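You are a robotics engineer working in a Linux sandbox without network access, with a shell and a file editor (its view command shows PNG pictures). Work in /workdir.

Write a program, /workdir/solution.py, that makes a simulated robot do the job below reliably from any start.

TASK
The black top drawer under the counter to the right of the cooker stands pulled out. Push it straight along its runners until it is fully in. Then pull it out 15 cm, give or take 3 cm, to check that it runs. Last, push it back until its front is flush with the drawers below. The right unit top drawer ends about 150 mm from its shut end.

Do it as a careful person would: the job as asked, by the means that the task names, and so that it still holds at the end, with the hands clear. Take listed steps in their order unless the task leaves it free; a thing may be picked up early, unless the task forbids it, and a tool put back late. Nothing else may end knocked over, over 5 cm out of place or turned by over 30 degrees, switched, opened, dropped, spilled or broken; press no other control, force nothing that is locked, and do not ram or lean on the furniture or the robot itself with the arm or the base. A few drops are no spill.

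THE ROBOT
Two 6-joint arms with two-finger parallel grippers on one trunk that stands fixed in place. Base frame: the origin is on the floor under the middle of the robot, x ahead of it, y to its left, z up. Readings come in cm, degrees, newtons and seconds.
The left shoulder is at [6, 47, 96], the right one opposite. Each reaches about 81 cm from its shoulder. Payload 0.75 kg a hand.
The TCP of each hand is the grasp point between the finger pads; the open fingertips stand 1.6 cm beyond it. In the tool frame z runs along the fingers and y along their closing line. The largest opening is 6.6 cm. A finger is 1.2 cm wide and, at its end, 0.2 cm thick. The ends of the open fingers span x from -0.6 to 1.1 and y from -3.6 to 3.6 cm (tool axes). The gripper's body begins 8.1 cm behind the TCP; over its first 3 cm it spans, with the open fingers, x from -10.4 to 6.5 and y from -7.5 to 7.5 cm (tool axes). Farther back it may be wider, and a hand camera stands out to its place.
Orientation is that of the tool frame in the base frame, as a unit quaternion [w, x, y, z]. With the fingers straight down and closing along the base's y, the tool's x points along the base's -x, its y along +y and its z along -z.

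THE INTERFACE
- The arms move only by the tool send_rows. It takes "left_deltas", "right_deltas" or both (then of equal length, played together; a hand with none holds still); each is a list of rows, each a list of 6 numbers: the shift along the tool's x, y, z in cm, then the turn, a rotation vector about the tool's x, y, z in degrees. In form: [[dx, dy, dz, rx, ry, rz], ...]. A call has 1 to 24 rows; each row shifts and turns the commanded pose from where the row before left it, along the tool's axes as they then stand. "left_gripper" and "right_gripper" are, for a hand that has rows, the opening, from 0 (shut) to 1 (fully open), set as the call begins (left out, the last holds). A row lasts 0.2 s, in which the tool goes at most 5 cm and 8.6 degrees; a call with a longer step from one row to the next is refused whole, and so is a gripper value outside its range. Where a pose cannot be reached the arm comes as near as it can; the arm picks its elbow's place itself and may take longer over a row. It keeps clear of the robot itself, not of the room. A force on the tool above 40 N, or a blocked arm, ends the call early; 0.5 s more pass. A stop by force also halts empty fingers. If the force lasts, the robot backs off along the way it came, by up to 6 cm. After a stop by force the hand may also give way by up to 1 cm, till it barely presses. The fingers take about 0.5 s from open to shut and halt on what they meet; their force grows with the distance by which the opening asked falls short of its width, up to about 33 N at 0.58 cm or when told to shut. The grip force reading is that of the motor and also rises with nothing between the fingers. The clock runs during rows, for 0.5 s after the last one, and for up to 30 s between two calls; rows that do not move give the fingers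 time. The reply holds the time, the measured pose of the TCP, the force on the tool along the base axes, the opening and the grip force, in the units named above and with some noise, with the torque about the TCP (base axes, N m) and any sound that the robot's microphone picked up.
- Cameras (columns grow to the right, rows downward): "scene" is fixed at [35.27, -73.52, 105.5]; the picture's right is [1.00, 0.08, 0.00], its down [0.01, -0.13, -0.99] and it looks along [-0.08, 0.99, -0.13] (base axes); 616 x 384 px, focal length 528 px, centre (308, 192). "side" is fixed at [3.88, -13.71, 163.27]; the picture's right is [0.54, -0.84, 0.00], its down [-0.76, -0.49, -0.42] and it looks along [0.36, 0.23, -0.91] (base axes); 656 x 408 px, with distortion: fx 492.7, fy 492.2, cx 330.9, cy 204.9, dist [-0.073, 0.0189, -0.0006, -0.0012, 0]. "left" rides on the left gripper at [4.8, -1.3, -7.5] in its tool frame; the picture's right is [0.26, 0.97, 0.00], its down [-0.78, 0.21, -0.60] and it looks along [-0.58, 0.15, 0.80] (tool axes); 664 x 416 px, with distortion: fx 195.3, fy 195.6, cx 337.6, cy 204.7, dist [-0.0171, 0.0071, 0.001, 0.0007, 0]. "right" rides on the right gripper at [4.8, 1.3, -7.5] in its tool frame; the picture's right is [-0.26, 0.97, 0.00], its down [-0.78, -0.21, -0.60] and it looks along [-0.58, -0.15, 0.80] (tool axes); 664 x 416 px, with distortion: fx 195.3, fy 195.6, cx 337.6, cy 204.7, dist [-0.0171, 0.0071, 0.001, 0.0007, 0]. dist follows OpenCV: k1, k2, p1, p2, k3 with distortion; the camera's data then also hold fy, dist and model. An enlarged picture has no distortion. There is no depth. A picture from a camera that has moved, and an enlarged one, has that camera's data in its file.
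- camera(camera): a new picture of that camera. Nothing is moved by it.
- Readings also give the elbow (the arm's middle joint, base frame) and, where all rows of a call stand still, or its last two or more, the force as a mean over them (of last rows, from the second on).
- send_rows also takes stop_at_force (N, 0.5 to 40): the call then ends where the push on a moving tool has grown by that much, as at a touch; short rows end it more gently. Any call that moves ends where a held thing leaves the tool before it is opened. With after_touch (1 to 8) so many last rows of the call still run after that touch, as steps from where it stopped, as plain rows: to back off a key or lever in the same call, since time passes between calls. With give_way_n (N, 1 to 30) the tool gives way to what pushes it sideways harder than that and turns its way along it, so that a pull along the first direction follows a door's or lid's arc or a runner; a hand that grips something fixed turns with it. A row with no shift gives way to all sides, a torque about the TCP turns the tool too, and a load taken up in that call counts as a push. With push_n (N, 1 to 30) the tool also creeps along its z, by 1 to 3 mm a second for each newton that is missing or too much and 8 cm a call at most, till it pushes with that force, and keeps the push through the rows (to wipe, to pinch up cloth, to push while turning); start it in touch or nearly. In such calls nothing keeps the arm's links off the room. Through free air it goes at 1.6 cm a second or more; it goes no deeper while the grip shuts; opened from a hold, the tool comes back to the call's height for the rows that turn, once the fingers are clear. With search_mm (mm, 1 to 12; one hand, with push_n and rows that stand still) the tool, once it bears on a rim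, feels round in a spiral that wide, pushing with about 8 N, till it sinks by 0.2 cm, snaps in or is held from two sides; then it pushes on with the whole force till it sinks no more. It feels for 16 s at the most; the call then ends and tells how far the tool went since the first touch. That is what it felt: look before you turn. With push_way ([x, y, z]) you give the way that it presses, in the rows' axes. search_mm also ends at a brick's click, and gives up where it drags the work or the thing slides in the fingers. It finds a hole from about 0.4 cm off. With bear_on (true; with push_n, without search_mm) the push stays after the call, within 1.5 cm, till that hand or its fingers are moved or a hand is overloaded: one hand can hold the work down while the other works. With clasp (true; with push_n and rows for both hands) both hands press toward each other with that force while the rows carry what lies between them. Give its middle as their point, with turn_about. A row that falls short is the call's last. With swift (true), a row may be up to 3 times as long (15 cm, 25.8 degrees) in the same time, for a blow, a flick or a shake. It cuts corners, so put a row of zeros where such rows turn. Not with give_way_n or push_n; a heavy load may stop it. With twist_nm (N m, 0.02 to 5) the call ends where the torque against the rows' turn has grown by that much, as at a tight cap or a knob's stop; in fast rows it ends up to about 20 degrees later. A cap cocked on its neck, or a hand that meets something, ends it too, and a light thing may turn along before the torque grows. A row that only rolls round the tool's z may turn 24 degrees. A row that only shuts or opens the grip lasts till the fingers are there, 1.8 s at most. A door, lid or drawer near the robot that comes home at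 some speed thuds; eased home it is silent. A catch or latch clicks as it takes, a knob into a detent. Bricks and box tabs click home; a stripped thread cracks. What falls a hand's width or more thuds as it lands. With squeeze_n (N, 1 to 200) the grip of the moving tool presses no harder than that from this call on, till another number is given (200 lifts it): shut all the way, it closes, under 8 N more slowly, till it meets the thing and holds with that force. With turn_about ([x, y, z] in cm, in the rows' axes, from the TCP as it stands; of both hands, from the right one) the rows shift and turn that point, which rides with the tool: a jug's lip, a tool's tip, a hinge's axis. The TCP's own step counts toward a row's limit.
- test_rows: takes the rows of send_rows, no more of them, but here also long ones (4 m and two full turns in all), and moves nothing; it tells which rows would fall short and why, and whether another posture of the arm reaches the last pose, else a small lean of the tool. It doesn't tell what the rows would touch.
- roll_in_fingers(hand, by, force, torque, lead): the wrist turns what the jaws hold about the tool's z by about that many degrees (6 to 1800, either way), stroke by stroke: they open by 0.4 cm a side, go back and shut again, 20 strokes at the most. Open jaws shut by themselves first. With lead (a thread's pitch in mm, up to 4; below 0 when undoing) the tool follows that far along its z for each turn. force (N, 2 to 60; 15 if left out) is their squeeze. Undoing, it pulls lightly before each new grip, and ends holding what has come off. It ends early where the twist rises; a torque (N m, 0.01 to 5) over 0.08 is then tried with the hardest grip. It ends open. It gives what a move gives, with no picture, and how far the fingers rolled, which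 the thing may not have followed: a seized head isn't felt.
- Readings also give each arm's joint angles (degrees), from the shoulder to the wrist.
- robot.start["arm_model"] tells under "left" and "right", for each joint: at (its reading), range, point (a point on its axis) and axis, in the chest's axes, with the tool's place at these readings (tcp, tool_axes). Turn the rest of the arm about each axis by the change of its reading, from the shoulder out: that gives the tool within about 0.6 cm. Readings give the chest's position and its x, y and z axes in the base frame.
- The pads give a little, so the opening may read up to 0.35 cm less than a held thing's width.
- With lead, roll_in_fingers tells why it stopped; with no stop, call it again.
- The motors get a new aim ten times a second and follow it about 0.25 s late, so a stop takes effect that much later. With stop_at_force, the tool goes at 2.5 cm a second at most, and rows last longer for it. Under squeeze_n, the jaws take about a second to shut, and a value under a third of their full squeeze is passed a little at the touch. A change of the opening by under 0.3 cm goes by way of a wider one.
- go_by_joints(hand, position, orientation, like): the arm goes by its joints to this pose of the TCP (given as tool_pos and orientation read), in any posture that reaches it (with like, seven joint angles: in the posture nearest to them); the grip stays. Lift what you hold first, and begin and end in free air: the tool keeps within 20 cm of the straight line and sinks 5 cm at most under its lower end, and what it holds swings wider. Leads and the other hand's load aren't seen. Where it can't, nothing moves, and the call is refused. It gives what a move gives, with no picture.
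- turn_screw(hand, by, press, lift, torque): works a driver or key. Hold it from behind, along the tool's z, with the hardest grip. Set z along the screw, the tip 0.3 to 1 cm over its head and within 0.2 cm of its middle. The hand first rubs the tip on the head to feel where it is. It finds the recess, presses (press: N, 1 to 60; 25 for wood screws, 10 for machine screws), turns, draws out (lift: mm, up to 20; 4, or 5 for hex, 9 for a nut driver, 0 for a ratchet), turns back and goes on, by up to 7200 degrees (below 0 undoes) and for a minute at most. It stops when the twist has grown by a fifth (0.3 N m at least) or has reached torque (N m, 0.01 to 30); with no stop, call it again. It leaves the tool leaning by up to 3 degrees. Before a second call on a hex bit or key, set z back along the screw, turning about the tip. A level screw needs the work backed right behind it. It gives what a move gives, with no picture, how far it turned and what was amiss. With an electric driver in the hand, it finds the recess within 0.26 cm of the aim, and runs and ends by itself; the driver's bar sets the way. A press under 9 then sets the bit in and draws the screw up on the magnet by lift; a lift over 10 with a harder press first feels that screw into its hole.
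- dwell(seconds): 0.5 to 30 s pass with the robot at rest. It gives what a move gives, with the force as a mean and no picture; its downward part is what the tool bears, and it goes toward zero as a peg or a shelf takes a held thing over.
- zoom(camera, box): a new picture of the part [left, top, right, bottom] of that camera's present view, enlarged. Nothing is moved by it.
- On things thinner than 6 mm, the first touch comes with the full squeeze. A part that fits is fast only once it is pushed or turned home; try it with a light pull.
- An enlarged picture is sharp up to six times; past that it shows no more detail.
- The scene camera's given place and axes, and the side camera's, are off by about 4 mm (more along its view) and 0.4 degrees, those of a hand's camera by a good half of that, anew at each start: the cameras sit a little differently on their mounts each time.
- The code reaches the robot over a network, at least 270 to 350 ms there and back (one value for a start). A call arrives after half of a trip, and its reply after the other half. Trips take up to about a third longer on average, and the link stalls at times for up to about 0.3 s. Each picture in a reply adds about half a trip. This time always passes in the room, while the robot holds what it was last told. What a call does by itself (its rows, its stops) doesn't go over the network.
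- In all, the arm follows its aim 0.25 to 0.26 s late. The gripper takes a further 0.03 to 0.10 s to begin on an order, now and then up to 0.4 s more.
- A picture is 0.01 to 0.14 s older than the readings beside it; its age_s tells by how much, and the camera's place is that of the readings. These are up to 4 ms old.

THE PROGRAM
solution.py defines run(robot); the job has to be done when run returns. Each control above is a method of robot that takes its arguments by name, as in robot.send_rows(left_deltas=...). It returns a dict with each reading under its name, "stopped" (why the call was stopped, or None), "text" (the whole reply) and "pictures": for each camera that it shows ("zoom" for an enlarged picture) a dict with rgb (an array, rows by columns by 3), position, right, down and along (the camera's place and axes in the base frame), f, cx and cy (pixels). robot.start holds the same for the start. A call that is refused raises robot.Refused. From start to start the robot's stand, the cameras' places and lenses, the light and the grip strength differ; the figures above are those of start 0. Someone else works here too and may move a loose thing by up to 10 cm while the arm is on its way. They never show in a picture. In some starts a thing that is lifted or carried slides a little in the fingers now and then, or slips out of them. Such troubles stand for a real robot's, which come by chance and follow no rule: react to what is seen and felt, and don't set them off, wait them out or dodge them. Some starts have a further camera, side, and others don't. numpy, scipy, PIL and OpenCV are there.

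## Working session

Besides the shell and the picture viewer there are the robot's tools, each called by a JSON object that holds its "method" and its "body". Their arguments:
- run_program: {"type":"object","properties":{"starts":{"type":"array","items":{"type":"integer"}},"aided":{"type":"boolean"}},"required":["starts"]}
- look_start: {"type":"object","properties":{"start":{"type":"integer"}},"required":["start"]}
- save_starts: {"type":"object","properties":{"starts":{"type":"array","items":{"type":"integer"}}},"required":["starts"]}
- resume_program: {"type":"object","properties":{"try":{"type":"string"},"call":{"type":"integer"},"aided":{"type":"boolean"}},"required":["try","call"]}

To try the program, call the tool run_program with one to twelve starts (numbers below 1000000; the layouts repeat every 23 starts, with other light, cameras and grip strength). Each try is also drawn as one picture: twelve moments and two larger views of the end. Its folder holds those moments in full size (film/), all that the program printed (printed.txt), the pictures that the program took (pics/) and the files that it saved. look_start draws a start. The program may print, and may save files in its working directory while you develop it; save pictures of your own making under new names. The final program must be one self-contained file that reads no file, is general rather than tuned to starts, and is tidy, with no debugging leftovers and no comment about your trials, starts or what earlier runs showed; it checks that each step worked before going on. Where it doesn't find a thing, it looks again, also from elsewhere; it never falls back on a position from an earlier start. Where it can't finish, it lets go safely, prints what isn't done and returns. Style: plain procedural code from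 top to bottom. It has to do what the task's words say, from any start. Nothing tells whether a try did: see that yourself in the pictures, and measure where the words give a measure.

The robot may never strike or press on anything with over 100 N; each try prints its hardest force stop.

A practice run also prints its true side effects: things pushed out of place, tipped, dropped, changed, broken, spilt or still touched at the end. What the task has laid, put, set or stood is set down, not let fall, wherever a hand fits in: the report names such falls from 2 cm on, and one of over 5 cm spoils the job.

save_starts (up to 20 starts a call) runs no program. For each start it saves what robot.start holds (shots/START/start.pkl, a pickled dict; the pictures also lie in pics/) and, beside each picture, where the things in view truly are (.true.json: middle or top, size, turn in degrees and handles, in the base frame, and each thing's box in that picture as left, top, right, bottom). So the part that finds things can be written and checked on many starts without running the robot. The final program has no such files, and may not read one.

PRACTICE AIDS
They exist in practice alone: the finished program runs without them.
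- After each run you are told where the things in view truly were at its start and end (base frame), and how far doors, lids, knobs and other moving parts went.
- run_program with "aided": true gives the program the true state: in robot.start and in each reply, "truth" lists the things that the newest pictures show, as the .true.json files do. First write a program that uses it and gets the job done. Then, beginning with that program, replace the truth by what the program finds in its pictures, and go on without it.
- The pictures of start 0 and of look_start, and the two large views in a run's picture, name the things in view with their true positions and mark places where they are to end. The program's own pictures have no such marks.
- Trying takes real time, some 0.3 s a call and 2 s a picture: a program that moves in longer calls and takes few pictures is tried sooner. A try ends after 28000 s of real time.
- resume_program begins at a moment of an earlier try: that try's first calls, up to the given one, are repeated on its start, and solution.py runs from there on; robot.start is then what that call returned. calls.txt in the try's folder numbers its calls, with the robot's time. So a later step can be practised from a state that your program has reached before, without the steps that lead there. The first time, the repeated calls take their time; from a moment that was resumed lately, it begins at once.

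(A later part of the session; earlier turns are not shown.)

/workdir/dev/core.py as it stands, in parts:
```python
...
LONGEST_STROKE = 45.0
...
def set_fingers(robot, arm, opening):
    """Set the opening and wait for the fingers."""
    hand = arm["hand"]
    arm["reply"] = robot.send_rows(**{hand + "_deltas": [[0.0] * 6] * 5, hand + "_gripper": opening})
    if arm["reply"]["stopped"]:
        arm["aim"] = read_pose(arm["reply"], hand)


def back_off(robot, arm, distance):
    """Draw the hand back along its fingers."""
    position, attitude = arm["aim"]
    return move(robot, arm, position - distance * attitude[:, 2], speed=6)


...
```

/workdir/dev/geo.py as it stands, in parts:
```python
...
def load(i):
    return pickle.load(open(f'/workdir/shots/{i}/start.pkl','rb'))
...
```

{"method": "run_program", "body": {"starts": [6,8,10], "aided": true}}

```text
start 6: the program ran to its end; ended at 232 s after 87 calls; force stops 0; side effects: none; picture: runs/008_start6/film.png
truly, at the start (base frame, cm): right unit top drawer middle [51.6, 4.5, 78.8], slid to 25.0 (shut 0.0, open 38.5); whisk middle [42.0, 5.0, 79.2], turned -90.0 degrees; rolling pin middle [60.0, 5.0, 79.3], turned -90.0 degrees; right back burner knob middle [39.6, 52.0, 80.7], turned to 0.0 degrees (shut 0.0, open 180.0)
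truly, at the end (base frame, cm): right unit top drawer middle [76.6, 4.5, 78.8], slid to -0.0 (shut 0.0, open 38.5); right back burner knob middle [39.6, 52.0, 80.7], turned to 0.0 degrees (shut 0.0, open 180.0)
truly, parts that move: right unit top drawer slides from 0 (shut) to 385 (open) mm: 250 at the start, -0 to 250 on the way, -0 at the end; right back burner knob turns from 0 (shut) to 180 (open) degrees: 0 at the start, 0 to 0 on the way, 0 at the end; cookbook cover turns from 0 (shut) to 185 (open) degrees: -0 at the start, -0 to -0 on the way, -0 at the end; right front burner knob turns from 0 (shut) to 180 (open) degrees: 0 at the start, 0 to 0 on the way, 0 at the end; right unit middle drawer slides from 0 (shut) to 385 (open) mm: 0 at the start, 0 to 0 on the way, 0 at the end
look 14 held left [53.93  5.14 79.86] ->
slide
  mv 143.7 [38.78  5.58 79.1 ] err [ 1.02 -0.21  0.6 ] F [11.4, -14.2, -0.3] 0.72 {'speed': 3.5}  []
  mv 145.0 [37.91  5.61 79.1 ] err [ 0.89 -0.21  0.61] F [10.5, -13.5, 0.0] 0.72 {'speed': 3.5}  []
let_go
  mv 146.3 [38.8   5.4  79.71] err [-0.07 -0.03 -0.02] F [-4.7, 2.4, 0.6] 0.72 {'speed': 3.0}  []
  fingers 0.55 3.6 moved [-0.01  0.03 -0.04] at [38.72  5.4  79.65] [-4.2, 2.2, -1.6]
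  mv 150.5 [33.24  7.03 83.64] err [ 0.16 -0.05 -0.81] F [5.1, -12.4, -11.1] 3.63 {'speed': 6.0}  []
locate
  look 15 locate left [21.29 16.23 89.74] -> [-0.61  1.28 -1.8 ] [ 12.53   1.71 -31.16]
     fit [-0.76  1.33 -1.92] head 0.2 misfit 0.00 now 15.17
  look 16 locate left [23.89 22.87 89.64] -> [-0.16  1.01 -1.71] [ 12.88   1.67 -31.02]
     fit [-0.74  0.98 -1.56] head -0.7 misfit 0.05 now 15.17
  look 17 locate left [28.18 17.11 88.35] -> [-0.43  1.03 -1.32] [ 12.53   1.5  -30.41]
     fit [-0.45  0.99 -0.75] head -0.4 misfit 0.06 now 15.17
     fit [-0.45  0.99 -0.75] head -0.4 misfit 0.06 now 15.17
  look 18 locate left [32.05 15.84 84.41] -> [ 0.12  0.95 -1.13]
     fit [-0.02  1.1  -0.74] head 0.0 misfit 0.10 now 15.17
     fit [-0.02  1.1  -0.74] head 0.0 misfit 0.10 now 15.17
Pulled the drawer out; it stands 15.0 cm from its shut end.
push_to_stop
  mv 162.8 [35.72  6.01 84.19] err [-0.13 -0.08  0.71] F [-6.5, 12.8, 5.7] 0.0 {'speed': 6.0}  []
  mv 164.8 [38.12  5.94 82.87] err [-0.12  0.01  0.63] F [-5.2, 11.6, 7.4] 0.0 {'speed': 3.0, 'stop': 25.0}  []
  mv 219.1 [55.93  5.4  82.53] err [-1.04 -0.21  0.65] F [0.2, 1.5, 0.2] 0.0 {'speed': 0.4, 'stop': 8.0} stopped in row 23 (left hand): the force on the tool changed by as much as was asked; the  []
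     truth {'H': array([53.6,  4.5, 80.9]), 'now': -0.0}
  mv 222.1 [56.7   5.37 82.53] err [-1.79 -0.26  0.7 ] F [3.5, -3.5, 0.8] 0.0 {'speed': 0.4, 'stop': 20.0} stopped in row 8 (left hand): the force on the tool changed by as much as was asked; the c []
     truth {'H': array([53.6,  4.5, 80.9]), 'now': -0.0}
  mv 224.9 [45.91  5.39 85.23] err [ 0.03  0.17 -1.34] F [9.3, -13.3, -11.4] 0.0 {'speed': 8.0}  []
stands_out
  look 21 stands_out left [40.11 18.77 96.56] -> [-0.58 -0.14  1.85] [ -0.77  -1.21 -13.8 ] [ -0.88  -2.14 -26.17]
     fit [-0.32  0.14  0.28] [ -0.55   0.14 -15.77] [ -0.77   0.14 -28.18] head 0.3 misfit 0.02 now -0.0
Pushed the drawer in to its stop; it is within 0.1 cm of the drawers below.
Done: the drawer ran in, out and in again, and is flush.

start 8: the program ran to its end; ended at 228 s after 86 calls; force stops 0; side effects: none; picture: runs/008_start8/film.png
truly, at the start (base frame, cm): right unit top drawer middle [51.6, -0.5, 78.8], slid to 25.0 (shut 0.0, open 38.5); whisk middle [42.0, 0.0, 79.2], turned -90.0 degrees; rolling pin middle [60.0, 0.0, 79.3], turned -90.0 degrees
truly, at the end (base frame, cm): right unit top drawer middle [76.6, -0.5, 78.8], slid to 0.02 (shut 0.0, open 38.5); right back burner knob middle [39.6, 47.0, 80.7], turned to 0.0 degrees (shut 0.0, open 180.0); right front burner knob middle [39.6, 56.5, 80.7], turned to 0.0 degrees (shut 0.0, open 180.0)
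truly, parts that move: right unit top drawer slides from 0 (shut) to 385 (open) mm: 250 at the start, -0 to 250 on the way, 0.2 at the end; right back burner knob turns from 0 (shut) to 180 (open) degrees: 0 at the start, 0 to 0 on the way, 0 at the end; right front burner knob turns from 0 (shut) to 180 (open) degrees: 0 at the start, 0 to 0 on the way, 0 at the end; cookbook cover turns from 0 (shut) to 185 (open) degrees: -0 at the start, -0 to -0 on the way, -0 at the end; right unit middle drawer slides from 0 (shut) to 385 (open) mm: 0 at the start, 0 to 0 on the way, 0 at the end
  1.04 80.89] ->
slide
  mv 138.9 [37.58  1.11 79.7 ] err [ 1.45 -0.09  1.08] F [10.0, 8.3, 2.3] 0.82 {'speed': 3.5}  []
  mv 140.1 [36.41  1.12 79.7 ] err [ 1.48 -0.13  1.09] F [9.4, 6.4, 3.2] 0.82 {'speed': 3.5}  []
let_go
  mv 141.8 [37.89  0.99 80.79] err [-0.03 -0.03 -0.01] F [-1.3, 2.7, -1.9] 0.82 {'speed': 3.0}  []
  fingers 0.55 3.61 moved [-0.06  0.03 -0.09] at [37.8   0.99 80.69] [0.0, 3.4, -2.7]
  mv 145.8 [32.27 -0.44 84.72] err [ 0.13  0.13 -1.02] F [4.1, 13.1, -9.3] 3.61 {'speed': 6.0}  []
locate
  look 14 locate right [20.36 -8.58 90.76] -> [-2.16  1.91  0.98] [ 13.51   3.46 -27.11]
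     fit [-2.08  1.93  1.08] head 0.1 misfit 0.00 now 14.98
  look 15 locate right [ 22.64 -15.56  89.35] -> [-3.01  1.01  0.87] [ 12.47   2.9  -27.19]
     fit [-1.49  1.11 -0.9 ] head -0.5 misfit 0.08 now 14.98
  look 16 locate right [ 27.54 -10.36  90.09] -> [-2.17  1.32  0.77] [ 13.29   2.79 -27.31]
     fit [-1.05  1.21  0.  ] head -0.4 misfit 0.13 now 14.98
     fit [-1.05  1.21  0.  ] head -0.4 misfit 0.13 now 14.98
  look 17 locate right [31.38 -9.24 85.22] -> [-2.35  0.95  0.4 ] [ 13.11   2.51 -27.97]
     fit [-1.22  1.34 -0.27] head 0.1 misfit 0.12 now 14.98
     fit [-1.22  1.34 -0.27] head 0.1 misfit 0.12 now 14.98
Pulled the drawer out; it stands 15.0 cm from its shut end.
push_to_stop
  mv 158.1 [34.75  0.52 84.71] err [-0.14  0.08  0.95] F [-2.9, -5.2, 4.8] 0.0 {'speed': 6.0}  []
  mv 160.0 [37.15  0.51 83.14] err [-0.16  0.17  0.73] F [-4.7, -12.3, 4.8] 0.0 {'speed': 3.0, 'stop': 25.0}  []
  mv 215.8 [56.73  0.4  82.76] err [-2.63  0.37  0.78] F [1.6, 4.8, -0.9] 0.0 {'speed': 0.4, 'stop': 8.0} stopped in row 6 (right hand): the force on the tool changed by as much as was asked; the  []
     truth {'H': array([53.6, -0.5, 80.9]), 'now': -0.0}
  mv 218.4 [55.9   0.41 82.76] err [-1.8   0.38  0.79] F [4.0, 4.4, -0.8] 0.0 {'speed': 0.4, 'stop': 20.0} stopped in row 6 (right hand): the force on the tool changed by as much as was asked; the  []
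     truth {'H': array([53.6, -0.5, 80.9]), 'now': -0.0}
  mv 221.0 [45.1   0.84 85.55] err [ 0.07 -0.2  -1.19] F [8.6, 15.2, -9.5] 0.0 {'speed': 8.0}  []
stands_out
  look 20 stands_out right [ 39.04 -12.21  97.25] -> [0.2  0.68 0.83] [  0.97   0.53 -15.15] [  1.56   0.43 -27.61]
     fit [0.46 0.68 0.92] [  1.18   0.68 -15.01] [  1.73   0.68 -27.38] head 0.4 misfit 0.01 now 0.02
Pushed the drawer in to its stop; it is within 0.0 cm of the drawers below.
Done: the drawer ran in, out and in again, and is flush.

start 10: the program ran to its end; ended at 228 s after 85 calls; force stops 0; side effects: none; picture: runs/008_start10/film.png
truly, at the start (base frame, cm): right unit top drawer middle [51.6, -5.5, 78.8], slid to 25.0 (shut 0.0, open 38.5); whisk middle [42.0, -5.0, 79.2], turned -90.0 degrees; cookbook cover middle [76.5, -23.6, 94.9], turned to -0.0 degrees (shut 0.0, open 185.0); cookbook middle [76.5, -23.4, 93.5], turned -99.0 degrees; rolling pin middle [60.0, -5.0, 79.3], turned -90.0 degrees; right back burner knob middle [39.6, 42.0, 80.7], turned to 0.0 degrees (shut 0.0, open 180.0)
truly, at the end (base frame, cm): right unit top drawer middle [76.6, -5.5, 78.8], slid to -0.0 (shut 0.0, open 38.5); right back burner knob middle [39.6, 42.0, 80.7], turned to 0.0 degrees (shut 0.0, open 180.0); right front burner knob middle [39.6, 51.5, 80.7], turned to 0.0 degrees (shut 0.0, open 180.0)
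truly, parts that move: right unit top drawer slides from 0 (shut) to 385 (open) mm: 250 at the start, -0 to 250 on the way, -0 at the end; cookbook cover turns from 0 (shut) to 185 (open) degrees: -0 at the start, -0 to -0 on the way, -0 at the end; right back burner knob turns from 0 (shut) to 180 (open) degrees: 0 at the start, 0 to 0 on the way, 0 at the end; right front burner knob turns from 0 (shut) to 180 (open) degrees: 0 at the start, 0 to 0 on the way, 0 at the end; right unit middle drawer slides from 0 (shut) to 385 (open) mm: 0 at the start, 0 to 0 on the way, 0 at the end
ht [54.33 -6.44 79.99] ->
slide
  mv 140.9 [39.17 -7.21 78.99] err [0.79 0.6  0.89] F [11.6, 16.3, 0.4] 0.78 {'speed': 3.5}  []
  mv 142.0 [38.53 -7.23 78.99] err [0.79 0.65 0.87] F [10.9, 16.2, 0.1] 0.78 {'speed': 3.5}  []
let_go
  mv 143.5 [39.32 -6.58 79.86] err [-0.1   0.01  0.  ] F [-7.1, -6.9, 0.2] 0.78 {'speed': 3.0}  []
  fingers 0.55 3.56 moved [ 0.01  0.05 -0.02] at [39.23 -6.52 79.84] [-2.1, 1.5, -1.0]
  mv 147.5 [33.77 -8.25 83.79] err [ 0.28  0.06 -0.86] F [5.6, 11.3, -10.9] 3.59 {'speed': 6.0}  []
locate
  look 14 locate right [ 22.19 -17.53  89.6 ] -> [ 0.54 -1.96 -1.93]
     fit [-0.04 -2.13 -2.29] head -0.8 misfit 0.01 now 15.19
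  look 15 locate right [ 24.79 -24.42  89.33] -> [ 1.44 -1.28 -1.63] [ 14.12  -2.33 -30.7 ]
     fit [-0.1  -1.59 -1.43] head 0.4 misfit 0.06 now 15.19
  look 16 locate right [ 29.14 -18.49  86.1 ] -> [22.92 28.91 13.29] [ 1.33 -1.4  -1.36] [ 14.27  -2.24 -30.67]
     fit [ 0.57 -1.75 -0.65] head -0.5 misfit 0.06 now 15.19
     fit [ 0.57 -1.75 -0.65] head -0.5 misfit 0.06 now 15.19
  look 17 locate right [ 33.09 -17.4   84.43] -> [ 1.31 -1.07 -1.07]
     fit [ 0.32 -1.71 -0.66] head -0.4 misfit 0.08 now 15.19
     fit [ 0.32 -1.71 -0.66] head -0.4 misfit 0.08 now 15.19
Pulled the drawer out; it stands 15.2 cm from its shut end.
push_to_stop
  mv 159.6 [36.05 -7.64 84.26] err [-0.09  0.06  0.66] F [-6.0, -11.4, 5.0] 0.0 {'speed': 6.0}  []
  mv 161.6 [38.46 -7.55 82.99] err [-0.15  0.14  0.69] F [-5.4, -9.9, 5.4] 0.0 {'speed': 3.0, 'stop': 25.0}  []
  mv 215.5 [56.27 -6.87 82.67] err [-0.87  0.15  0.6 ] F [-1.1, -0.8, 0.7] 0.0 {'speed': 0.4, 'stop': 8.0} stopped in row 22 (right hand): the force on the tool changed by as much as was asked; the []
     truth {'H': array([53.6, -5.5, 80.9]), 'now': -0.0}
  mv 218.3 [57.21 -6.84 82.67] err [-1.81  0.2   0.61] F [-0.2, -0.2, 1.1] 0.0 {'speed': 0.4, 'stop': 19.9} stopped in row 8 (right hand): the force on the tool changed by as much as was asked; the  []
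     truth {'H': array([53.6, -5.5, 80.9]), 'now': -0.0}
  mv 220.9 [46.41 -6.98 85.28] err [ 0.19 -0.21 -1.16] F [9.2, 12.7, -10.7] 0.0 {'speed': 8.0}  []
stands_out
  look 20 stands_out right [ 40.95 -20.05  96.83] -> [-0.11 -0.23  1.16] [ -0.74   0.82 -14.23] [ -1.12   1.71 -26.35]
     fit [-0.7  -0.64 -0.11] [ -1.24  -0.64 -15.91] [ -1.64  -0.64 -28.28] head -1.2 misfit 0.02 now -0.0
Pushed the drawer in to its stop; it is within 0.0 cm of the drawers below.
Done: the drawer ran in, out and in again, and is flush.
```

```bash
cd /workdir; grep -c heard runs/008*/printed.txt; cat > dev/faults.py <<'E'

# ======== fault injection ========
_n = {}
def _count(k):
    _n[k] = _n.get(k, 0) + 1
    return _n[k]
def _case():
    return "A" if _T["H"][1] > 2 else "B" if _T["H"][1] < -3 else "C"
_look2 = look
def look(robot, arm):
    bars = _look2(robot, arm); k = _count("look" + _ctx["tag"])
    if _case() == "A" and ((_ctx["tag"] == "survey" and k <= 6) or (_ctx["tag"] == "locate" and k in (1, 2, 3, 4, 7, 8, 11, 12, 13, 14, 17, 18, 21, 22, 23, 24, 27, 28)) or (_ctx["tag"] == "stands_out" and k <= 3)):
        print("   FAULT blank"); return []
    return bars
_take2 = take_bar
def take_bar(robot, arm, bar, heading):
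    if _case() == "B" and _count("take") == 1:
        print("   FAULT miss"); bar = bar + [-3.5, 0, 2.5]
    return _take2(robot, arm, bar, heading)
_slide2 = slide
def slide(robot, arm, heading, distance):
    k = _count("slide")
    if _case() == "B" and k == 1:
        print("   FAULT long"); return _slide2(robot, arm, heading, distance + 5)
    if _case() == "C" and k == 1:
        print("   FAULT slip"); a = _slide2(robot, arm, heading, 2); set_fingers(robot, arm, 0.6); back_off(robot, arm, 4); set_fingers(robot, arm, 0.0)
        return a + _slide2(robot, arm, heading, distance - 5) + 3
    return _slide2(robot, arm, heading, distance)
_push2 = push_to_stop
def push_to_stop(robot, arm, bar, heading):
    global LONGEST_STROKE
    k = _count("push"); LONGEST_STROKE = 45
    if _case() == "C" and k == 1: print("   FAULT short"); LONGEST_STROKE = 25.5
    return _push2(robot, arm, bar, heading)
E
cat dev/core.py dev/wrap.py dev/faults.py > solution.py; python -c "import solution"
```

```text
runs/008_start10/printed.txt:0
runs/008_start6/printed.txt:1
runs/008_start8/printed.txt:0
```

{"method": "run_program", "body": {"starts": [12,13,11], "aided": true}}

```text
start 12: the program ran to its end; ended at 22 s after 18 calls; force stops 0; side effects: none; picture: runs/009_start12/film.png
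truly, at the start (base frame, cm): right unit top drawer middle [51.6, 4.5, 78.8], slid to 25.0 (shut 0.0, open 38.5); whisk middle [42.0, 5.0, 79.2], turned -90.0 degrees; rolling pin middle [60.0, 5.0, 79.3], turned -90.0 degrees
truly, at the end (base frame, cm): right unit top drawer middle [51.6, 4.5, 78.8], slid to 25.0 (shut 0.0, open 38.5); right back burner knob middle [39.5, 52.0, 80.7], turned to 0.0 degrees (shut 0.0, open 180.0); right front burner knob middle [39.5, 61.5, 80.7], turned to 0.0 degrees (shut 0.0, open 180.0)
truly, parts that move: right unit top drawer slides from 0 (shut) to 385 (open) mm: 250 at the start, 250 to 250 on the way, 250 at the end; right back burner knob turns from 0 (shut) to 180 (open) degrees: 0 at the start, 0 to 0 on the way, 0 at the end; right front burner knob turns from 0 (shut) to 180 (open) degrees: 0 at the start, 0 to 0 on the way, 0 at the end
survey
  look 0 survey left [15.08 14.83 96.9 ] -> [-0.3 -1.1  1.6]
   FAULT blank
  look 1 survey right [ 15.02 -15.01  96.7 ] -> [-4.23  1.19  0.55]
   FAULT blank
  look 2 survey left [19.72 14.85 99.85] -> [-0.69 -1.46  1.66]
   FAULT blank
  look 3 survey right [ 19.86 -14.98  99.63] ->
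   FAULT blank
  look 4 survey left [ 14.97  23.69 103.  ] -> [ 0.68 -0.7   2.01]
   FAULT blank
  look 5 survey right [ 15.03 -23.84 102.86] -> [-3.97  0.76  1.17]
   FAULT blank
  look 6 survey left [ 23.78  15.3  104.3 ] ->
  look 7 survey right [ 23.68 -15.21 104.38] ->
Not done: the drawer's handle was not found, so the drawer was neither shut nor pulled out.

start 13: the program ran to its end; ended at 203 s after 104 calls; force stops 0; side effects: rolling pin was pushed out of place; picture: runs/009_start13/film.png
truly, at the start (base frame, cm): right unit top drawer middle [51.6, -5.5, 78.8], slid to 25.0 (shut 0.0, open 38.5); whisk middle [42.0, -5.0, 79.2], turned -90.0 degrees; rolling pin middle [60.0, -5.0, 79.3], turned -90.0 degrees; right back burner knob middle [39.6, 42.0, 80.7], turned to 0.0 degrees (shut 0.0, open 180.0); cookbook cover middle [76.5, -23.6, 94.9], turned to -0.0 degrees (shut 0.0, open 185.0); cookbook middle [76.5, -23.4, 93.5], turned -99.0 degrees
truly, at the end (base frame, cm): right unit top drawer middle [67.3, -5.5, 78.8], slid to 9.3 (shut 0.0, open 38.5); whisk middle [57.7, -5.0, 79.2], turned -90.0 degrees; right back burner knob middle [39.6, 42.0, 80.7], turned to 0.0 degrees (shut 0.0, open 180.0); right front burner knob middle [39.6, 51.5, 80.7], turned to 0.0 degrees (shut 0.0, open 180.0); cookbook cover middle [76.5, -23.6, 94.9], turned to -0.0 degrees (shut 0.0, open 185.0); cookbook middle [76.5, -23.4, 93.5], turned -99.0 degrees
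truly, parts that move: right unit top drawer slides from 0 (shut) to 385 (open) mm: 250 at the start, -0 to 250 on the way, 93 at the end; right back burner knob turns from 0 (shut) to 180 (open) degrees: 0 at the start, 0 to 0 on the way, 0 at the end; cookbook cover turns from 0 (shut) to 185 (open) degrees: -0 at the start, -0 to -0 on the way, -0 at the end; right front burner knob turns from 0 (shut) to 180 (open) degrees: 0 at the start, 0 to 0 on the way, 0 at the end; right unit middle drawer slides from 0 (shut) to 385 (open) mm: 0 at the start, 0 to 0 on the way, 0 at the end
 now -0.0
  look 17 locate right [ 38.94 -23.59  86.96] -> [-2.35 -1.13 -2.63] [ -1.92   0.06 -37.27]
     fit [-1.62 -0.15 -3.64] head 3.7 misfit 0.21 now -0.0
  look 18 locate right [ 42.61 -17.31  83.44] -> [-2.19 -1.16 -2.22] [  5.18   3.18 -32.78]
     fit [-0.33 -0.6  -2.01] head 2.1 misfit 0.22 now -0.0
     fit [-0.33 -0.6  -2.01] head 2.1 misfit 0.22 now -0.0
  look 19 locate right [ 47.08 -16.46  83.16] -> [  3.99   4.38 -36.38]
  look 20 locate right [ 41.56 -20.37  85.45] -> [-2.39 -1.15 -2.26] [ -3.2   -0.92 -34.14]
     fit [-0.46 -0.65 -1.99] head 1.6 misfit 0.20 now -0.0
     fit [-0.46 -0.65 -1.99] head 1.6 misfit 0.20 now -0.0
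take_bar
  mv 156.7 [49.39 -7.21 81.55] err [ 0.08 -0.4   0.89] F [-10.3, -13.4, 6.7] 4.29 {'speed': 8.0, 'opening': 0.7}  []
  mv 158.9 [51.31 -6.24 79.26] err [-0.01 -0.15  0.89] F [-12.4, -12.7, 6.1] 4.29 {'speed': 2.5, 'stop': 16.0}  []
  mv 161.1 [53.38 -5.93 77.85] err [-0.7   0.23  1.  ] F [8.7, 9.1, -7.1] 4.29 {'speed': 2.5, 'stop': 16.0} stopped in row 6 (right hand): the force on the tool changed by as much as was asked; the  []
     truth {'H': array([53.6, -5.5, 80.9]), 'now': -0.0}
  fingers 0.0 0.68 moved [ 0.18 -0.07  0.48] at [52.86 -5.77 79.33] [7.6, 8.1, -0.2]
  look 22 held right [52.86 -5.77 79.33] ->
   FAULT long
slide
  mv 171.7 [32.91 -6.16 78.85] err [0.69 0.04 0.15] F [9.4, 12.6, -0.5] 0.68 {'speed': 3.5}  []
  mv 172.7 [32.39 -6.17 78.85] err [0.74 0.06 0.13] F [9.2, 13.6, -1.1] 0.68 {'speed': 3.5}  []
let_go
  mv 173.9 [33.13 -6.11 78.98] err [ 0.01 -0.02  0.01] F [-3.3, 0.9, 0.1] 0.68 {'speed': 3.0}  []
  fingers 0.55 3.57 moved [-0.1  -0.01 -0.06] at [33.04 -6.14 78.93] [-2.6, -1.7, -3.0]
  mv 177.5 [27.52 -7.71 82.84] err [ 2.67  0.66 -2.34] F [3.9, 12.8, -12.1] 3.57 {'speed': 6.0}  []
locate
  look 23 locate right [30.12 -7.07 80.5 ] ->
  look 24 locate right [ 32.45 -13.5   79.35] ->
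  look 25 locate right [ 30.02 -12.9   80.51] -> [-0.18 -0.24 -2.59]
     fit [-0.03 -0.2  -2.38] head 0.3 misfit 0.00 now 19.58
  look 26 locate right [ 34.27 -16.9   79.95] ->
  look 27 locate right [31.75 -6.48 81.23] ->
  look 28 locate right [ 30.12 -11.71  80.89] -> [-1.85 -1.02 -1.91]
     fit [-3.68 -2.07 -1.21] head -12.1 misfit 0.57 now 17.72
  look 29 locate right [41.12 -5.54 78.04] ->
  look 30 locate right [43.64 -4.44 78.16] ->
  look 31 locate right [39.69 -8.1  76.83] ->
  look 32 locate right [42.58 -6.65 77.93] ->
Not done: the drawer was not seen 15 cm out, so it was not pushed back.

start 11: the program ran to its end; ended at 306 s after 137 calls; force stops 0; side effects: none; picture: runs/009_start11/film.png
truly, at the start (base frame, cm): right unit top drawer middle [51.6, -0.5, 78.8], slid to 25.0 (shut 0.0, open 38.5); whisk middle [42.0, 0.0, 79.2], turned -90.0 degrees; rolling pin middle [60.0, 0.0, 79.3], turned -90.0 degrees
truly, at the end (base frame, cm): right unit top drawer middle [76.6, -0.5, 78.8], slid to -0.0 (shut 0.0, open 38.5); right back burner knob middle [39.5, 47.0, 80.7], turned to 0.0 degrees (shut 0.0, open 180.0); right front burner knob middle [39.5, 56.5, 80.7], turned to 0.0 degrees (shut 0.0, open 180.0)
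truly, parts that move: right unit top drawer slides from 0 (shut) to 385 (open) mm: 250 at the start, -0 to 250 on the way, -0 at the end; right back burner knob turns from 0 (shut) to 180 (open) degrees: 0 at the start, 0 to 0 on the way, 0 at the end; right front burner knob turns from 0 (shut) to 180 (open) degrees: 0 at the start, 0 to 0 on the way, 0 at the end; cookbook cover turns from 0 (shut) to 185 (open) degrees: -0 at the start, -0 to -0 on the way, -0 at the end; right unit middle drawer slides from 0 (shut) to 385 (open) mm: 0 at the start, 0 to 0 on the way, 0 at the end
 ] at [39.34 -1.13 81.51] [1.3, 4.5, -1.6]
  mv 223.9 [33.66 -2.61 85.59] err [ 0.23  0.05 -0.8 ] F [5.9, 15.0, -9.7] 3.66 {'speed': 6.0}  []
locate
  look 31 locate right [ 21.87 -10.71  91.46] -> [ 1.18 -0.65  1.6 ] [ 17.65  -0.32 -14.31] [ 17.72  -1.15 -25.68]
     fit [ 1.32 -0.62  1.8 ] head 0.3 misfit 0.01 now 15.11
  look 32 locate right [ 23.92 -17.7   90.24] -> [ 0.81 -0.64  1.48] [ 17.64  -0.73 -25.95]
     fit [ 0.94 -0.86  1.9 ] head -0.9 misfit 0.05 now 15.11
  look 33 locate right [ 29.45 -12.5   88.94] -> [ 1.08 -0.51  1.02] [ 17.92  -0.82 -26.61]
     fit [ 0.52 -0.65  0.99] head -0.3 misfit 0.08 now 15.11
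     fit [ 0.52 -0.65  0.99] head -0.3 misfit 0.08 now 15.11
  look 34 locate right [ 32.59 -11.2   86.15] -> [ 0.85 -0.42  0.84] [ 17.79  -0.67 -26.85]
     fit [ 0.45 -0.54  0.86] head -0.0 misfit 0.08 now 15.11
     fit [ 0.45 -0.54  0.86] head -0.0 misfit 0.08 now 15.11
Pulled the drawer out; it stands 15.1 cm from its shut end.
push_to_stop
  mv 235.6 [36.25 -1.34 85.78] err [0.05 0.33 1.06] F [-0.3, 0.0, 5.3] 0.0 {'speed': 6.0}  []
  mv 237.5 [38.66 -1.37 84.1 ] err [-0.17  0.16  0.66] F [-6.6, -15.2, 5.5] 0.0 {'speed': 3.0, 'stop': 25.0}  []
  mv 294.1 [58.29 -1.58 83.79] err [-2.09  0.2   0.59] F [1.3, 3.1, -0.2] 0.0 {'speed': 0.4, 'stop': 8.0} stopped in row 11 (right hand): the force on the tool changed by as much as was asked; the []
     truth {'H': array([53.6, -0.5, 80.9]), 'now': -0.0}
  mv 296.5 [58.   -1.58 83.79] err [-1.8   0.23  0.6 ] F [2.9, 4.1, -0.4] 0.0 {'speed': 0.4, 'stop': 20.0} stopped in row 5 (right hand): the force on the tool changed by as much as was asked; the  []
     truth {'H': array([53.6, -0.5, 80.9]), 'now': -0.0}
  mv 299.0 [47.2  -1.25 86.39] err [ 0.14 -0.1  -1.35] F [10.2, 15.6, -9.7] 0.0 {'speed': 8.0}  []
stands_out
  look 37 stands_out right [ 41.08 -14.18  98.35] -> [ 0.21 -1.67 -1.7 ] [ -3.86  -9.77 -17.34] [ -0.02  -2.8  -17.68] [ -0.09  -3.63 -30.23]
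     fit [-3.34  0.15  5.16] [ -4.39   0.15 -15.25] [-4.73  0.15 -4.99] head 0.0 misfit 0.71 now -0.0
     fit [-2.81  0.06  3.88] [ -3.05   0.06 -19.45] [ -4.35   0.06 -15.88] head 2.1 misfit 0.89 now -0.0
     fit [ 0.   -1.18 -0.29] [ -0.12  -1.18 -16.18] [ -0.14  -1.18 -28.7 ] head 0.5 misfit 0.01 now -0.0
     fit [ -5.53   3.7  -10.77] [-5.3   3.7  -2.46] [-6.55  3.7  -7.78] head -0.2 misfit 0.78 now -0.0
Pushed the drawer in to its stop; it is within 0.1 cm of the drawers below.
Done: the drawer ran in, out and in again, and is flush.
```

```bash
cd /workdir; cut -c1-230 runs/009_start13/printed.txt | head -90; grep heard runs/008_start6/printed.txt; tail -32 runs/009_start13/calls.txt | cut -c1-200
```

```text
survey
  look 0 survey left [15.16 14.57 96.86] -> [ 0.56  0.29 -0.31]
  look 1 survey right [ 15.14 -15.07  97.56] -> [-4.37  1.29 -0.48]
locate
  look 2 locate right [ 12.67 -14.68  95.17] -> [-4.11  0.27 -1.37]
     fit [-3.85  0.34 -1.24] head 0.5 misfit 0.01 now 25.0
  look 3 locate right [ 14.72 -21.48  92.48] -> [-4.33 -0.36 -1.13]
     fit [-3.03  0.02 -1.93] head 1.6 misfit 0.05 now 25.0
  look 4 locate right [ 17.97 -16.93  89.87] -> [-3.66 -0.24 -1.01]
     fit [-1.79 -0.27 -1.02] head -0.1 misfit 0.07 now 25.0
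     fit [-1.79 -0.27 -1.02] head -0.1 misfit 0.07 now 25.0
  look 5 locate right [ 21.85 -16.3   89.76] -> [-3.51 -0.21 -0.53]
     fit [-1.96 -0.05 -0.66] head 0.5 misfit 0.14 now 25.0
     fit [-1.96 -0.05 -0.66] head 0.5 misfit 0.14 now 25.0
push_to_stop
  mv 20.3 [24.22 -5.9  84.51] err [ 0.06 -0.28  0.37] F [-4.0, -12.0, 5.8] 0.0 {'speed': 6.0}  []
  mv 22.1 [26.72 -5.88 83.64] err [ 0.07 -0.37  0.25] F [-4.4, -13.2, 5.3] 0.0 {'speed': 3.0, 'stop': 25.0}  []
  mv 65.9 [42.44 -5.74 83.07] err [-2.04  0.53  0.2 ] F [1.1, 3.1, -1.8] 0.0 {'speed': 0.4, 'stop': 9.7} stopped in row 5 (right hand): the force on the tool changed by as much as was asked; the  []
     truth {'H': array([40.2, -5.5, 80.9]), 'now': 13.42}
  mv 111.3 [56.5  -5.61 82.96] err [-2.59  0.01  0.51] F [0.0, 1.4, -0.8] 0.0 {'speed': 0.4, 'stop': 8.0} stopped in row 5 (right hand): the force on the tool changed by as much as was asked; the  []
     truth {'H': array([53.6, -5.5, 80.9]), 'now': -0.0}
  mv 114.2 [55.7  -5.61 82.96] err [-1.79  0.15  0.49] F [5.1, 6.5, 0.1] 0.0 {'speed': 0.4, 'stop': 20.0} stopped in row 8 (right hand): the force on the tool changed by as much as was asked; the  []
     truth {'H': array([53.6, -5.5, 80.9]), 'now': -0.0}
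  mv 116.7 [44.91 -5.54 85.45] err [ 0.12 -0.22 -1.26] F [9.2, 13.5, -10.3] 0.0 {'speed': 8.0}  []
stands_out
  look 9 stands_out right [ 38.93 -18.73  96.7 ] -> [-1.91  0.69  2.84] [ -1.37   1.77 -12.73] [ -0.94   2.64 -25.06]
     fit [-0.85  0.44  1.17] [ -0.51   0.44 -14.66] [ -0.24   0.44 -26.94] head 0.5 misfit 0.02 now -0.0
Pushed the drawer in to its stop; it is within 0.0 cm of the drawers below.
locate
  look 10 locate right [ 34.75 -15.3   91.18] -> [-3.29 -0.45 -2.21] [ -4.13  -0.62 -18.26]
     fit [-3.14 -0.4  -2.07] head 0.3 misfit 0.01 now -0.0
  look 11 locate right [ 37.22 -22.26  88.47] -> [-2.86 -1.08 -2.45] [ -3.91  -1.08 -32.84] [ 11.96   9.67 -42.84]
     fit [-1.19 -0.45 -3.19] head 3.4 misfit 0.21 now -0.0
  look 12 locate right [ 42.69 -17.16  83.91] -> [-2.24 -1.14 -2.17] [  5.23   3.26 -33.25]
     fit [-0.19 -0.75 -2.02] head 1.9 misfit 0.19 now -0.0
     fit [-0.19 -0.75 -2.02] head 1.9 misfit 0.19 now -0.0
  look 13 locate right [ 47.18 -16.54  83.08] -> [  4.76   5.11 -38.17]
  look 14 locate right [ 41.52 -20.35  85.14] -> [-2.39 -1.12 -2.26] [ -2.74  -0.55 -35.36]
     fit [-0.24 -0.77 -2.01] head 1.3 misfit 0.18 now -0.0
     fit [-0.24 -0.77 -2.01] head 1.3 misfit 0.18 now -0.0
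   FAULT miss
take_bar
  mv 132.2 [46.12 -7.33 84.03] err [-0.03 -0.37  0.71] F [-8.6, -13.5, 4.8] 4.29 {'speed': 8.0, 'opening': 0.7}  []
  mv 134.4 [48.13 -6.4  81.92] err [-0.04 -0.19  0.66] F [-10.8, -12.7, 7.2] 4.29 {'speed': 2.5, 'stop': 16.0}  []
  mv 136.2 [50.14 -6.01 80.57] err [ 0.03 -0.11  0.78] F [-11.3, -13.0, 6.9] 4.29 {'speed': 2.5, 'stop': 16.0}  []
  fingers 0.0 0.0 moved [-0.16  0.16 -0.21] at [50.01 -5.96 81.14] [-10.9, -10.6, 7.0]
  look 15 held right [50.01 -5.96 81.14] ->
let_go
  mv 139.9 [50.01 -5.96 81.14] err [-0.04  0.02 -0.03] F [1.6, 1.1, -2.2] 0.0 {'speed': 3.0}  []
  fingers 0.55 3.61 moved [ 0.07 -0.14 -0.05] at [50.04 -6.08 81.06] [-1.7, 0.3, -1.5]
  mv 143.9 [44.44 -7.54 85.07] err [ 0.08 -0.15 -1.15] F [10.0, 12.6, -9.9] 3.61 {'speed': 6.0}  []
locate
  look 16 locate right [ 36.55 -16.62  88.29] -> [-2.94 -0.74 -2.25] [  0.31   0.67 -24.45]
     fit [-2.8  -0.69 -2.1 ] head 0.2 misfit 0.00 now -0.0
  look 17 locate right [ 38.94 -23.59  86.96] -> [-2.35 -1.13 -2.63] [ -1.92   0.06 -37.27]
     fit [-1.62 -0.15 -3.64] head 3.7 misfit 0.21 now -0.0
  look 18 locate right [ 42.61 -17.31  83.44] -> [-2.19 -1.16 -2.22] [  5.18   3.18 -32.78]
     fit [-0.33 -0.6  -2.01] head 2.1 misfit 0.22 now -0.0
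     fit [-0.33 -0.6  -2.01] head 2.1 misfit 0.22 now -0.0
  look 19 locate right [ 47.08 -16.46  83.16] -> [  3.99   4.38 -36.38]
  look 20 locate right [ 41.56 -20.37  85.45] -> [-2.39 -1.15 -2.26] [ -3.2   -0.92 -34.14]
     fit [-0.46 -0.65 -1.99] head 1.6 misfit 0.20 now -0.0
     fit [-0.46 -0.65 -1.99] head 1.6 misfit 0.20 now -0.0
take_bar
  mv 156.7 [49.39 -7.21 81.55] err [ 0.08 -0.4   0.89] F [-10.3, -13.4, 6.7] 4.29 {'speed': 8.0, 'opening': 0.7}  []
  mv 158.9 [51.31 -6.24 79.26] err [-0.01 -0.15  0.89] F [-12.4, -12.7, 6.1] 4.29 {'speed': 2.5, 'stop': 16.0}  []
  mv 161.1 [53.38 -5.93 77.85] err [-0.7   0.23  1.  ] F [8.7, 9.1, -7.1] 4.29 {'speed': 2.5, 'stop': 16.0} stopped in row 6 (right hand): the force on the tool changed by as much as was asked; the  []
     truth {'H': array([53.6, -5.5, 80.9]), 'now': -0.0}
  fingers 0.0 0.68 moved [ 0.18 -0.07  0.48] at [52.86 -5.77 79.33] [7.6, 8.1, -0.2]
  look 22 held right [52.86 -5.77 79.33] ->
   FAULT long
slide
  mv 171.7 [32.91 -6.16 78.85] err [0.69 0.04 0.15] F [9.4, 12.6, -0.5] 0.68 {'speed': 3.5}  []
  mv 172.7 [32.39 -6.17 78.85] err [0.74 0.06 0.13] F [9.2, 13.6, -1.1] 0.68 {'speed': 3.5}  []
let_go
  mv 173.9 [33.13 -6.11 78.98] err [ 0.01 -0.02  0.01] F [-3.3, 0.9, 0.1] 0.68 {'speed': 3.0}  []
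  fingers 0.55 3.57 moved [-0.1  -0.01 -0.06] at [33.04 -6.14 78.93] [-2.6, -1.7, -3.0]
  mv 177.5 [27.52 -7.71 82.84] err [ 2.67  0.66 -2.34] F [3.9, 12.8, -12.1] 3.57 {'speed': 6.0}  []
locate
  look 23 locate right [30.12 -7.07 80.5 ] ->
  look 24 locate right [ 32.45 -13.5   79.35] ->
  look 25 locate right [ 30.02 -12.9   80.51] -> [-0.18 -0.24 -2.59]
     fit [-0.03 -0.2  -2.38] head 0.3 misfit 0.00 now 19.58
  look 26 locate right [ 34.27 -16.9   79.95] ->
  look 27 locate right [31.75 -6.48 81.23] ->
  look 28 locate right [ 30.12 -11.71  80.89] -> [-1.85 -1.02 -1.91]
     fit [-3.68 -2.07 -1.21] head -12.1 misfit 0.57 now 17.72
  look 29 locate right [41.12 -5.54 78.04] ->
  look 30 locate right [43.64 -4.44 78.16] ->
  look 31 locate right [39.69 -8.1  76.83] ->
  mv 111.6 [56.54  5.74 83.16] err [-1.65 -0.47  0.3 ] F [0.2, 0.4, 0.4] 0.0 {'speed': 0.4, 'stop': 8.0} stopped in row 18 (left hand): the force on the tool changed by as much as was asked; the  ['heard: thud']
73 161.4 s zoom
74 163.7 s send_rows
75 164.1 s camera
76 169.9 s send_rows
77 171.7 s send_rows
78 172.7 s send_rows
79 173.9 s send_rows
80 175.9 s send_rows
81 177.5 s send_rows
82 179.0 s send_rows
83 179.3 s camera
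84 180.9 s send_rows
85 181.2 s camera
86 182.6 s send_rows
87 182.9 s camera
88 184.6 s send_rows
89 184.9 s camera
90 186.9 s send_rows
91 187.2 s camera
92 188.8 s send_rows
93 189.1 s camera
94 191.2 s send_rows
95 191.4 s camera
96 193.1 s send_rows
97 193.4 s camera
98 195.0 s send_rows
99 195.3 s camera
100 196.8 s send_rows
101 197.0 s camera
102 198.3 s send_rows
103 199.9 s send_rows
104 203.1 s send_rows
```

View /workdir/runs/009_start13/film.png

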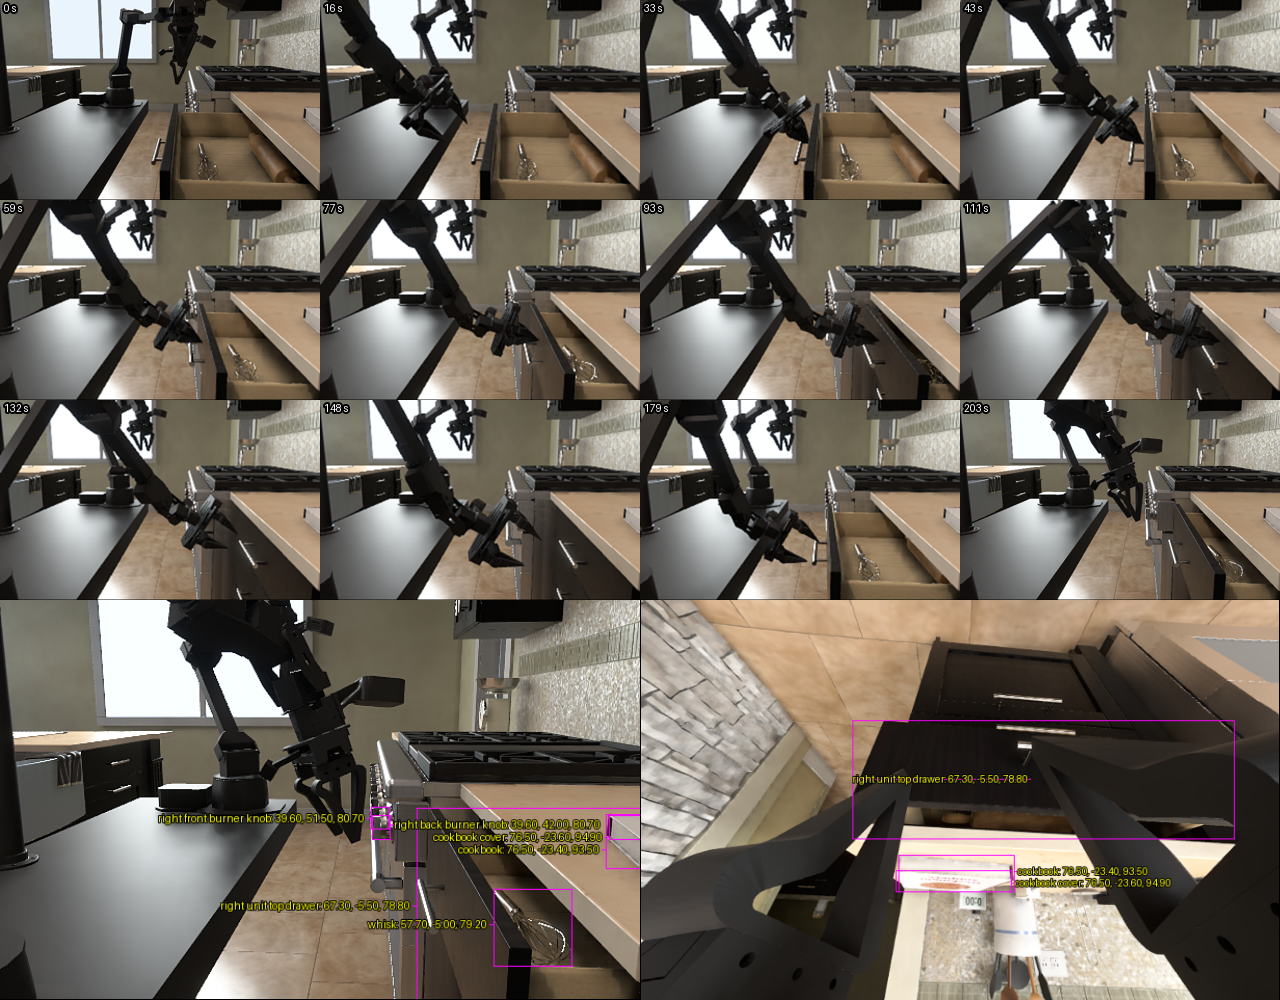

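```bash
cd /workdir; python - <<'E'
import pickle
log=pickle.load(open('runs/009_start13/log.pkl','rb'))
for i in (20,22,23,24,25,29):
    tag,cam,r,last=log[i]
    print(i,tag,last['stopped'],[k for k in last.keys()]) if i==23 else None
    print(i,last['text'][:1500]);print()
E
```

```text
20 t: 153.3
left_tool_pos: [20.14, 34.19, 109.97]
left_orientation: [0.092, 0.17, 0.981, -0.024]
left_force: [-0.2, 0.0, 0.0]
left_wrist_torque: [-0.01, -0.01, 0.04]
left_opening: 6.61
left_finger_force: 0.0
left_joint angles: [46.5, -38.1, 0.0, 115.9, -4.1, 92.1, 26.2]
left_elbow: [-3.5, 57.01, 123.31]
right_tool_pos: [41.56, -20.37, 85.45]
right_orientation: [-0.389, 0.665, -0.585, 0.256]
right_force: [9.9, 8.8, -10.1]
right_wrist_torque: [-0.02, 0.36, 0.3]
right_opening: 6.61
right_finger_force: 0.0
right_joint angles: [48.5, 17.7, 0.0, 132.4, -124.8, 33.4, 68.1]
right_elbow: [15.79, -35.87, 122.79]
right joints allow a turn about the tool's z of: [100.0, -240.0]
chest position: [0.0, -0.02, 96.01]
chest axes: [[1.0, 0.0, 0.0], [0.0, 1.0, 0.0], [0.0, 0.0, 1.0]]

22 t: 163.7
left_tool_pos: [20.14, 34.19, 109.97]
left_orientation: [0.092, 0.17, 0.981, -0.024]
left_force: [0.4, -0.4, 0.1]
left_mean force: [-0.34, -0.15, -0.14]
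left_wrist_torque: [0.01, 0.04, 0.0]
left_opening: 6.61
left_finger_force: 0.1
left_joint angles: [46.5, -38.1, 0.0, 115.9, -4.1, 92.1, 26.2]
left_elbow: [-3.5, 57.01, 123.31]
right_tool_pos: [52.86, -5.77, 79.33]
right_orientation: [-0.401, 0.66, -0.58, 0.258]
right_force: [7.6, 8.1, -0.2]
right_mean force: [7.67, 8.62, -1.12]
right_wrist_torque: [-0.02, 0.13, -0.13]
right_opening: 0.68
right_finger_force: 32.1
right_joint angles: [50.0, 48.8, 0.0, 85.8, -102.0, 28.8, 42.4]
right_elbow: [22.99, -26.68, 111.3]
right joints allow a turn about the tool's z of: [130.0, -220.0]
chest position: [0.0, -0.01, 96.01]
chest axes: [[1.0, 0.0, 0.0], [0.0, 1.0, -0.0001], [0.0, 0.0001, 1.0]]

23 locate None ['stopped', 'text', 't', 'left_tool_pos', 'left_orientation', 'left_force', 'left_wrist_torque', 'left_opening', 'left_finger_force', 'left_joint angles', 'left_elbow', 'right_tool_pos', 'right_orientation', 'right_force', 'right_wrist_torque', 'right_opening', 'right_finger_force', 'right_joint angles', 'right_elbow', 'right hand out of reach, approached as far as the arm can', "right joints allow a turn about the tool's z of", 'chest position', 'chest axes', 'truth', 'pictures']
23 t: 179.0
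left_tool_pos: [20.14, 34.19, 109.97]
left_orientation: [0.092, 0.171, 0.981, -0.024]
left_force: [-0.5, -0.2, -0.1]
left_wrist_torque: [-0.01, 0.0, -0.01]
left_opening: 6.61
left_finger_force: 0.1
left_joint angles: [46.5, -38.1, 0.0, 115.9, -4.1, 92.1, 26.2]
left_elbow: [-3.5, 57.01, 123.31]
right_tool_pos: [30.12, -7.07, 80.5]
right_orientation: [-0.396, 0.66, -0.58, 0.265]
right_force: [3.7, 10.4, -12.2]
right_wrist_torque: [0.01, 0.36, 0.3]
right_opening: 6.57
right_finger_force: 0.1
right_joint angles: [77.4, 34.0, 0.0, 116.5, -95.2, 48.2, 61.6]
right_elbow: [10.7, -25.81, 117.49]
right hand out of reach, approached as far as the arm can: row 1 (row 1: the arm would meet the robot's body; short by 2.7 cm and 2.0 degrees)
right joints allow a turn about the tool's z of: [110.0, -20.0]
chest position: [0.0, -0.02, 96.01]
chest axes: [[1.0, 0.0, 0.0], [0.0, 1.0, 0.0], [0.0, 0.0, 1.0]]

24 t: 180.9
left_tool_pos: [20.14, 34.19, 109.97]
left_orientation: [0.092, 0.171, 0.981, -0.024]
left_force: [0.3, -0.3, -0.1]
left_wrist_torque: [0.03, 0.0, 0.03]
left_opening: 6.61
left_finger_force: 0.0
left_joint angles: [46.5, -38.1, 0.0, 115.9, -4.1, 92.1, 26.2]
left_elbow: [-3.5, 57.01, 123.31]
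right_tool_pos: [32.45, -13.5, 79.35]
right_orientation: [-0.4, 0.665, -0.574, 0.262]
right_force: [-1.1, 13.4, -13.8]
right_wrist_torque: [-0.04, -0.37, 0.06]
right_opening: 6.57
right_finger_force: 0.0
right_joint angles: [70.3, 31.4, 0.0, 129.2, -112.4, 47.6, 76.0]
right_elbow: [13.0, -27.5, 118.49]
right joints allow a turn about the tool's z of: [90.0, -20.0]
chest position: [-0.01, -0.02, 96.01]
chest axes: [[1.0, 0.0, 0.0001], [0.0, 1.0, 0.0], [-0.0001, 0.0, 1.0]]

25 t: 182.6
left_tool_pos: [20.14, 34.19, 109.97]
left_orientation: [0.092, 0.171, 0.981, -0.024]
left_force: [1.5, 0.7, 0.5]
left_wrist_torque: [0.0, 0.04, 0.04]
left_opening: 6.61
left_finger_force: 0.1
left_joint angles: [46.5, -38.1, 0.0, 115.9, -4.1, 92.1, 26.2]
left_elbow: [-3.5, 57.01, 123.31]
right_tool_pos: [30.02, -12.9, 80.51]
right_orientation: [-0.39, 0.664, -0.58, 0.265]
right_force: [-0.1, -4.7, -10.5]
right_wrist_torque: [0.01, 0.38, 0.25]
right_opening: 6.57
right_finger_force: 0.0
right_joint angles: [75.1, 28.8, 0.0, 129.1, -103.4, 48.0, 70.9]
right_elbow: [11.09, -28.0, 119.41]
right hand out of reach, approached as far as the arm can: row 2 (row 2: the arm would meet the robot's body; short by 1.7 cm and 0.0 degrees)
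right joints allow a turn about the tool's z of: [100.0, -20.0]
chest position: [0.0, -0.02, 96.01]
chest axes: [[1.0, 0.0, 0.0], [0.0, 1.0, 0.0], [0.0, 0.0, 1.0]]

29 t: 191.2
left_tool_pos: [20.14, 34.19, 109.97]
left_orientation: [0.092, 0.171, 0.981, -0.024]
left_force: [0.6, 0.0, -0.5]
left_wrist_torque: [-0.02, 0.02, 0.02]
left_opening: 6.61
left_finger_force: 0.0
left_joint angles: [46.5, -38.1, 0.0, 115.9, -4.1, 92.1, 26.2]
left_elbow: [-3.5, 57.01, 123.31]
right_tool_pos: [41.12, -5.54, 78.04]
right_orientation: [-0.392, 0.661, -0.592, 0.243]
right_force: [-15.4, -16.6, 13.5]
right_wrist_torque: [-0.11, -1.03, -0.56]
right_opening: 6.57
right_finger_force: 0.0
right_joint angles: [62.2, 42.2, 0.0, 103.0, -103.6, 37.1, 57.4]
right_elbow: [17.51, -25.3, 114.2]
right joints allow a turn about the tool's z of: [120.0, -230.0]
chest position: [-0.01, -0.02, 96.01]
chest axes: [[1.0, 0.0, 0.0001], [0.0, 1.0, 0.0], [-0.0001, 0.0, 1.0]]
```

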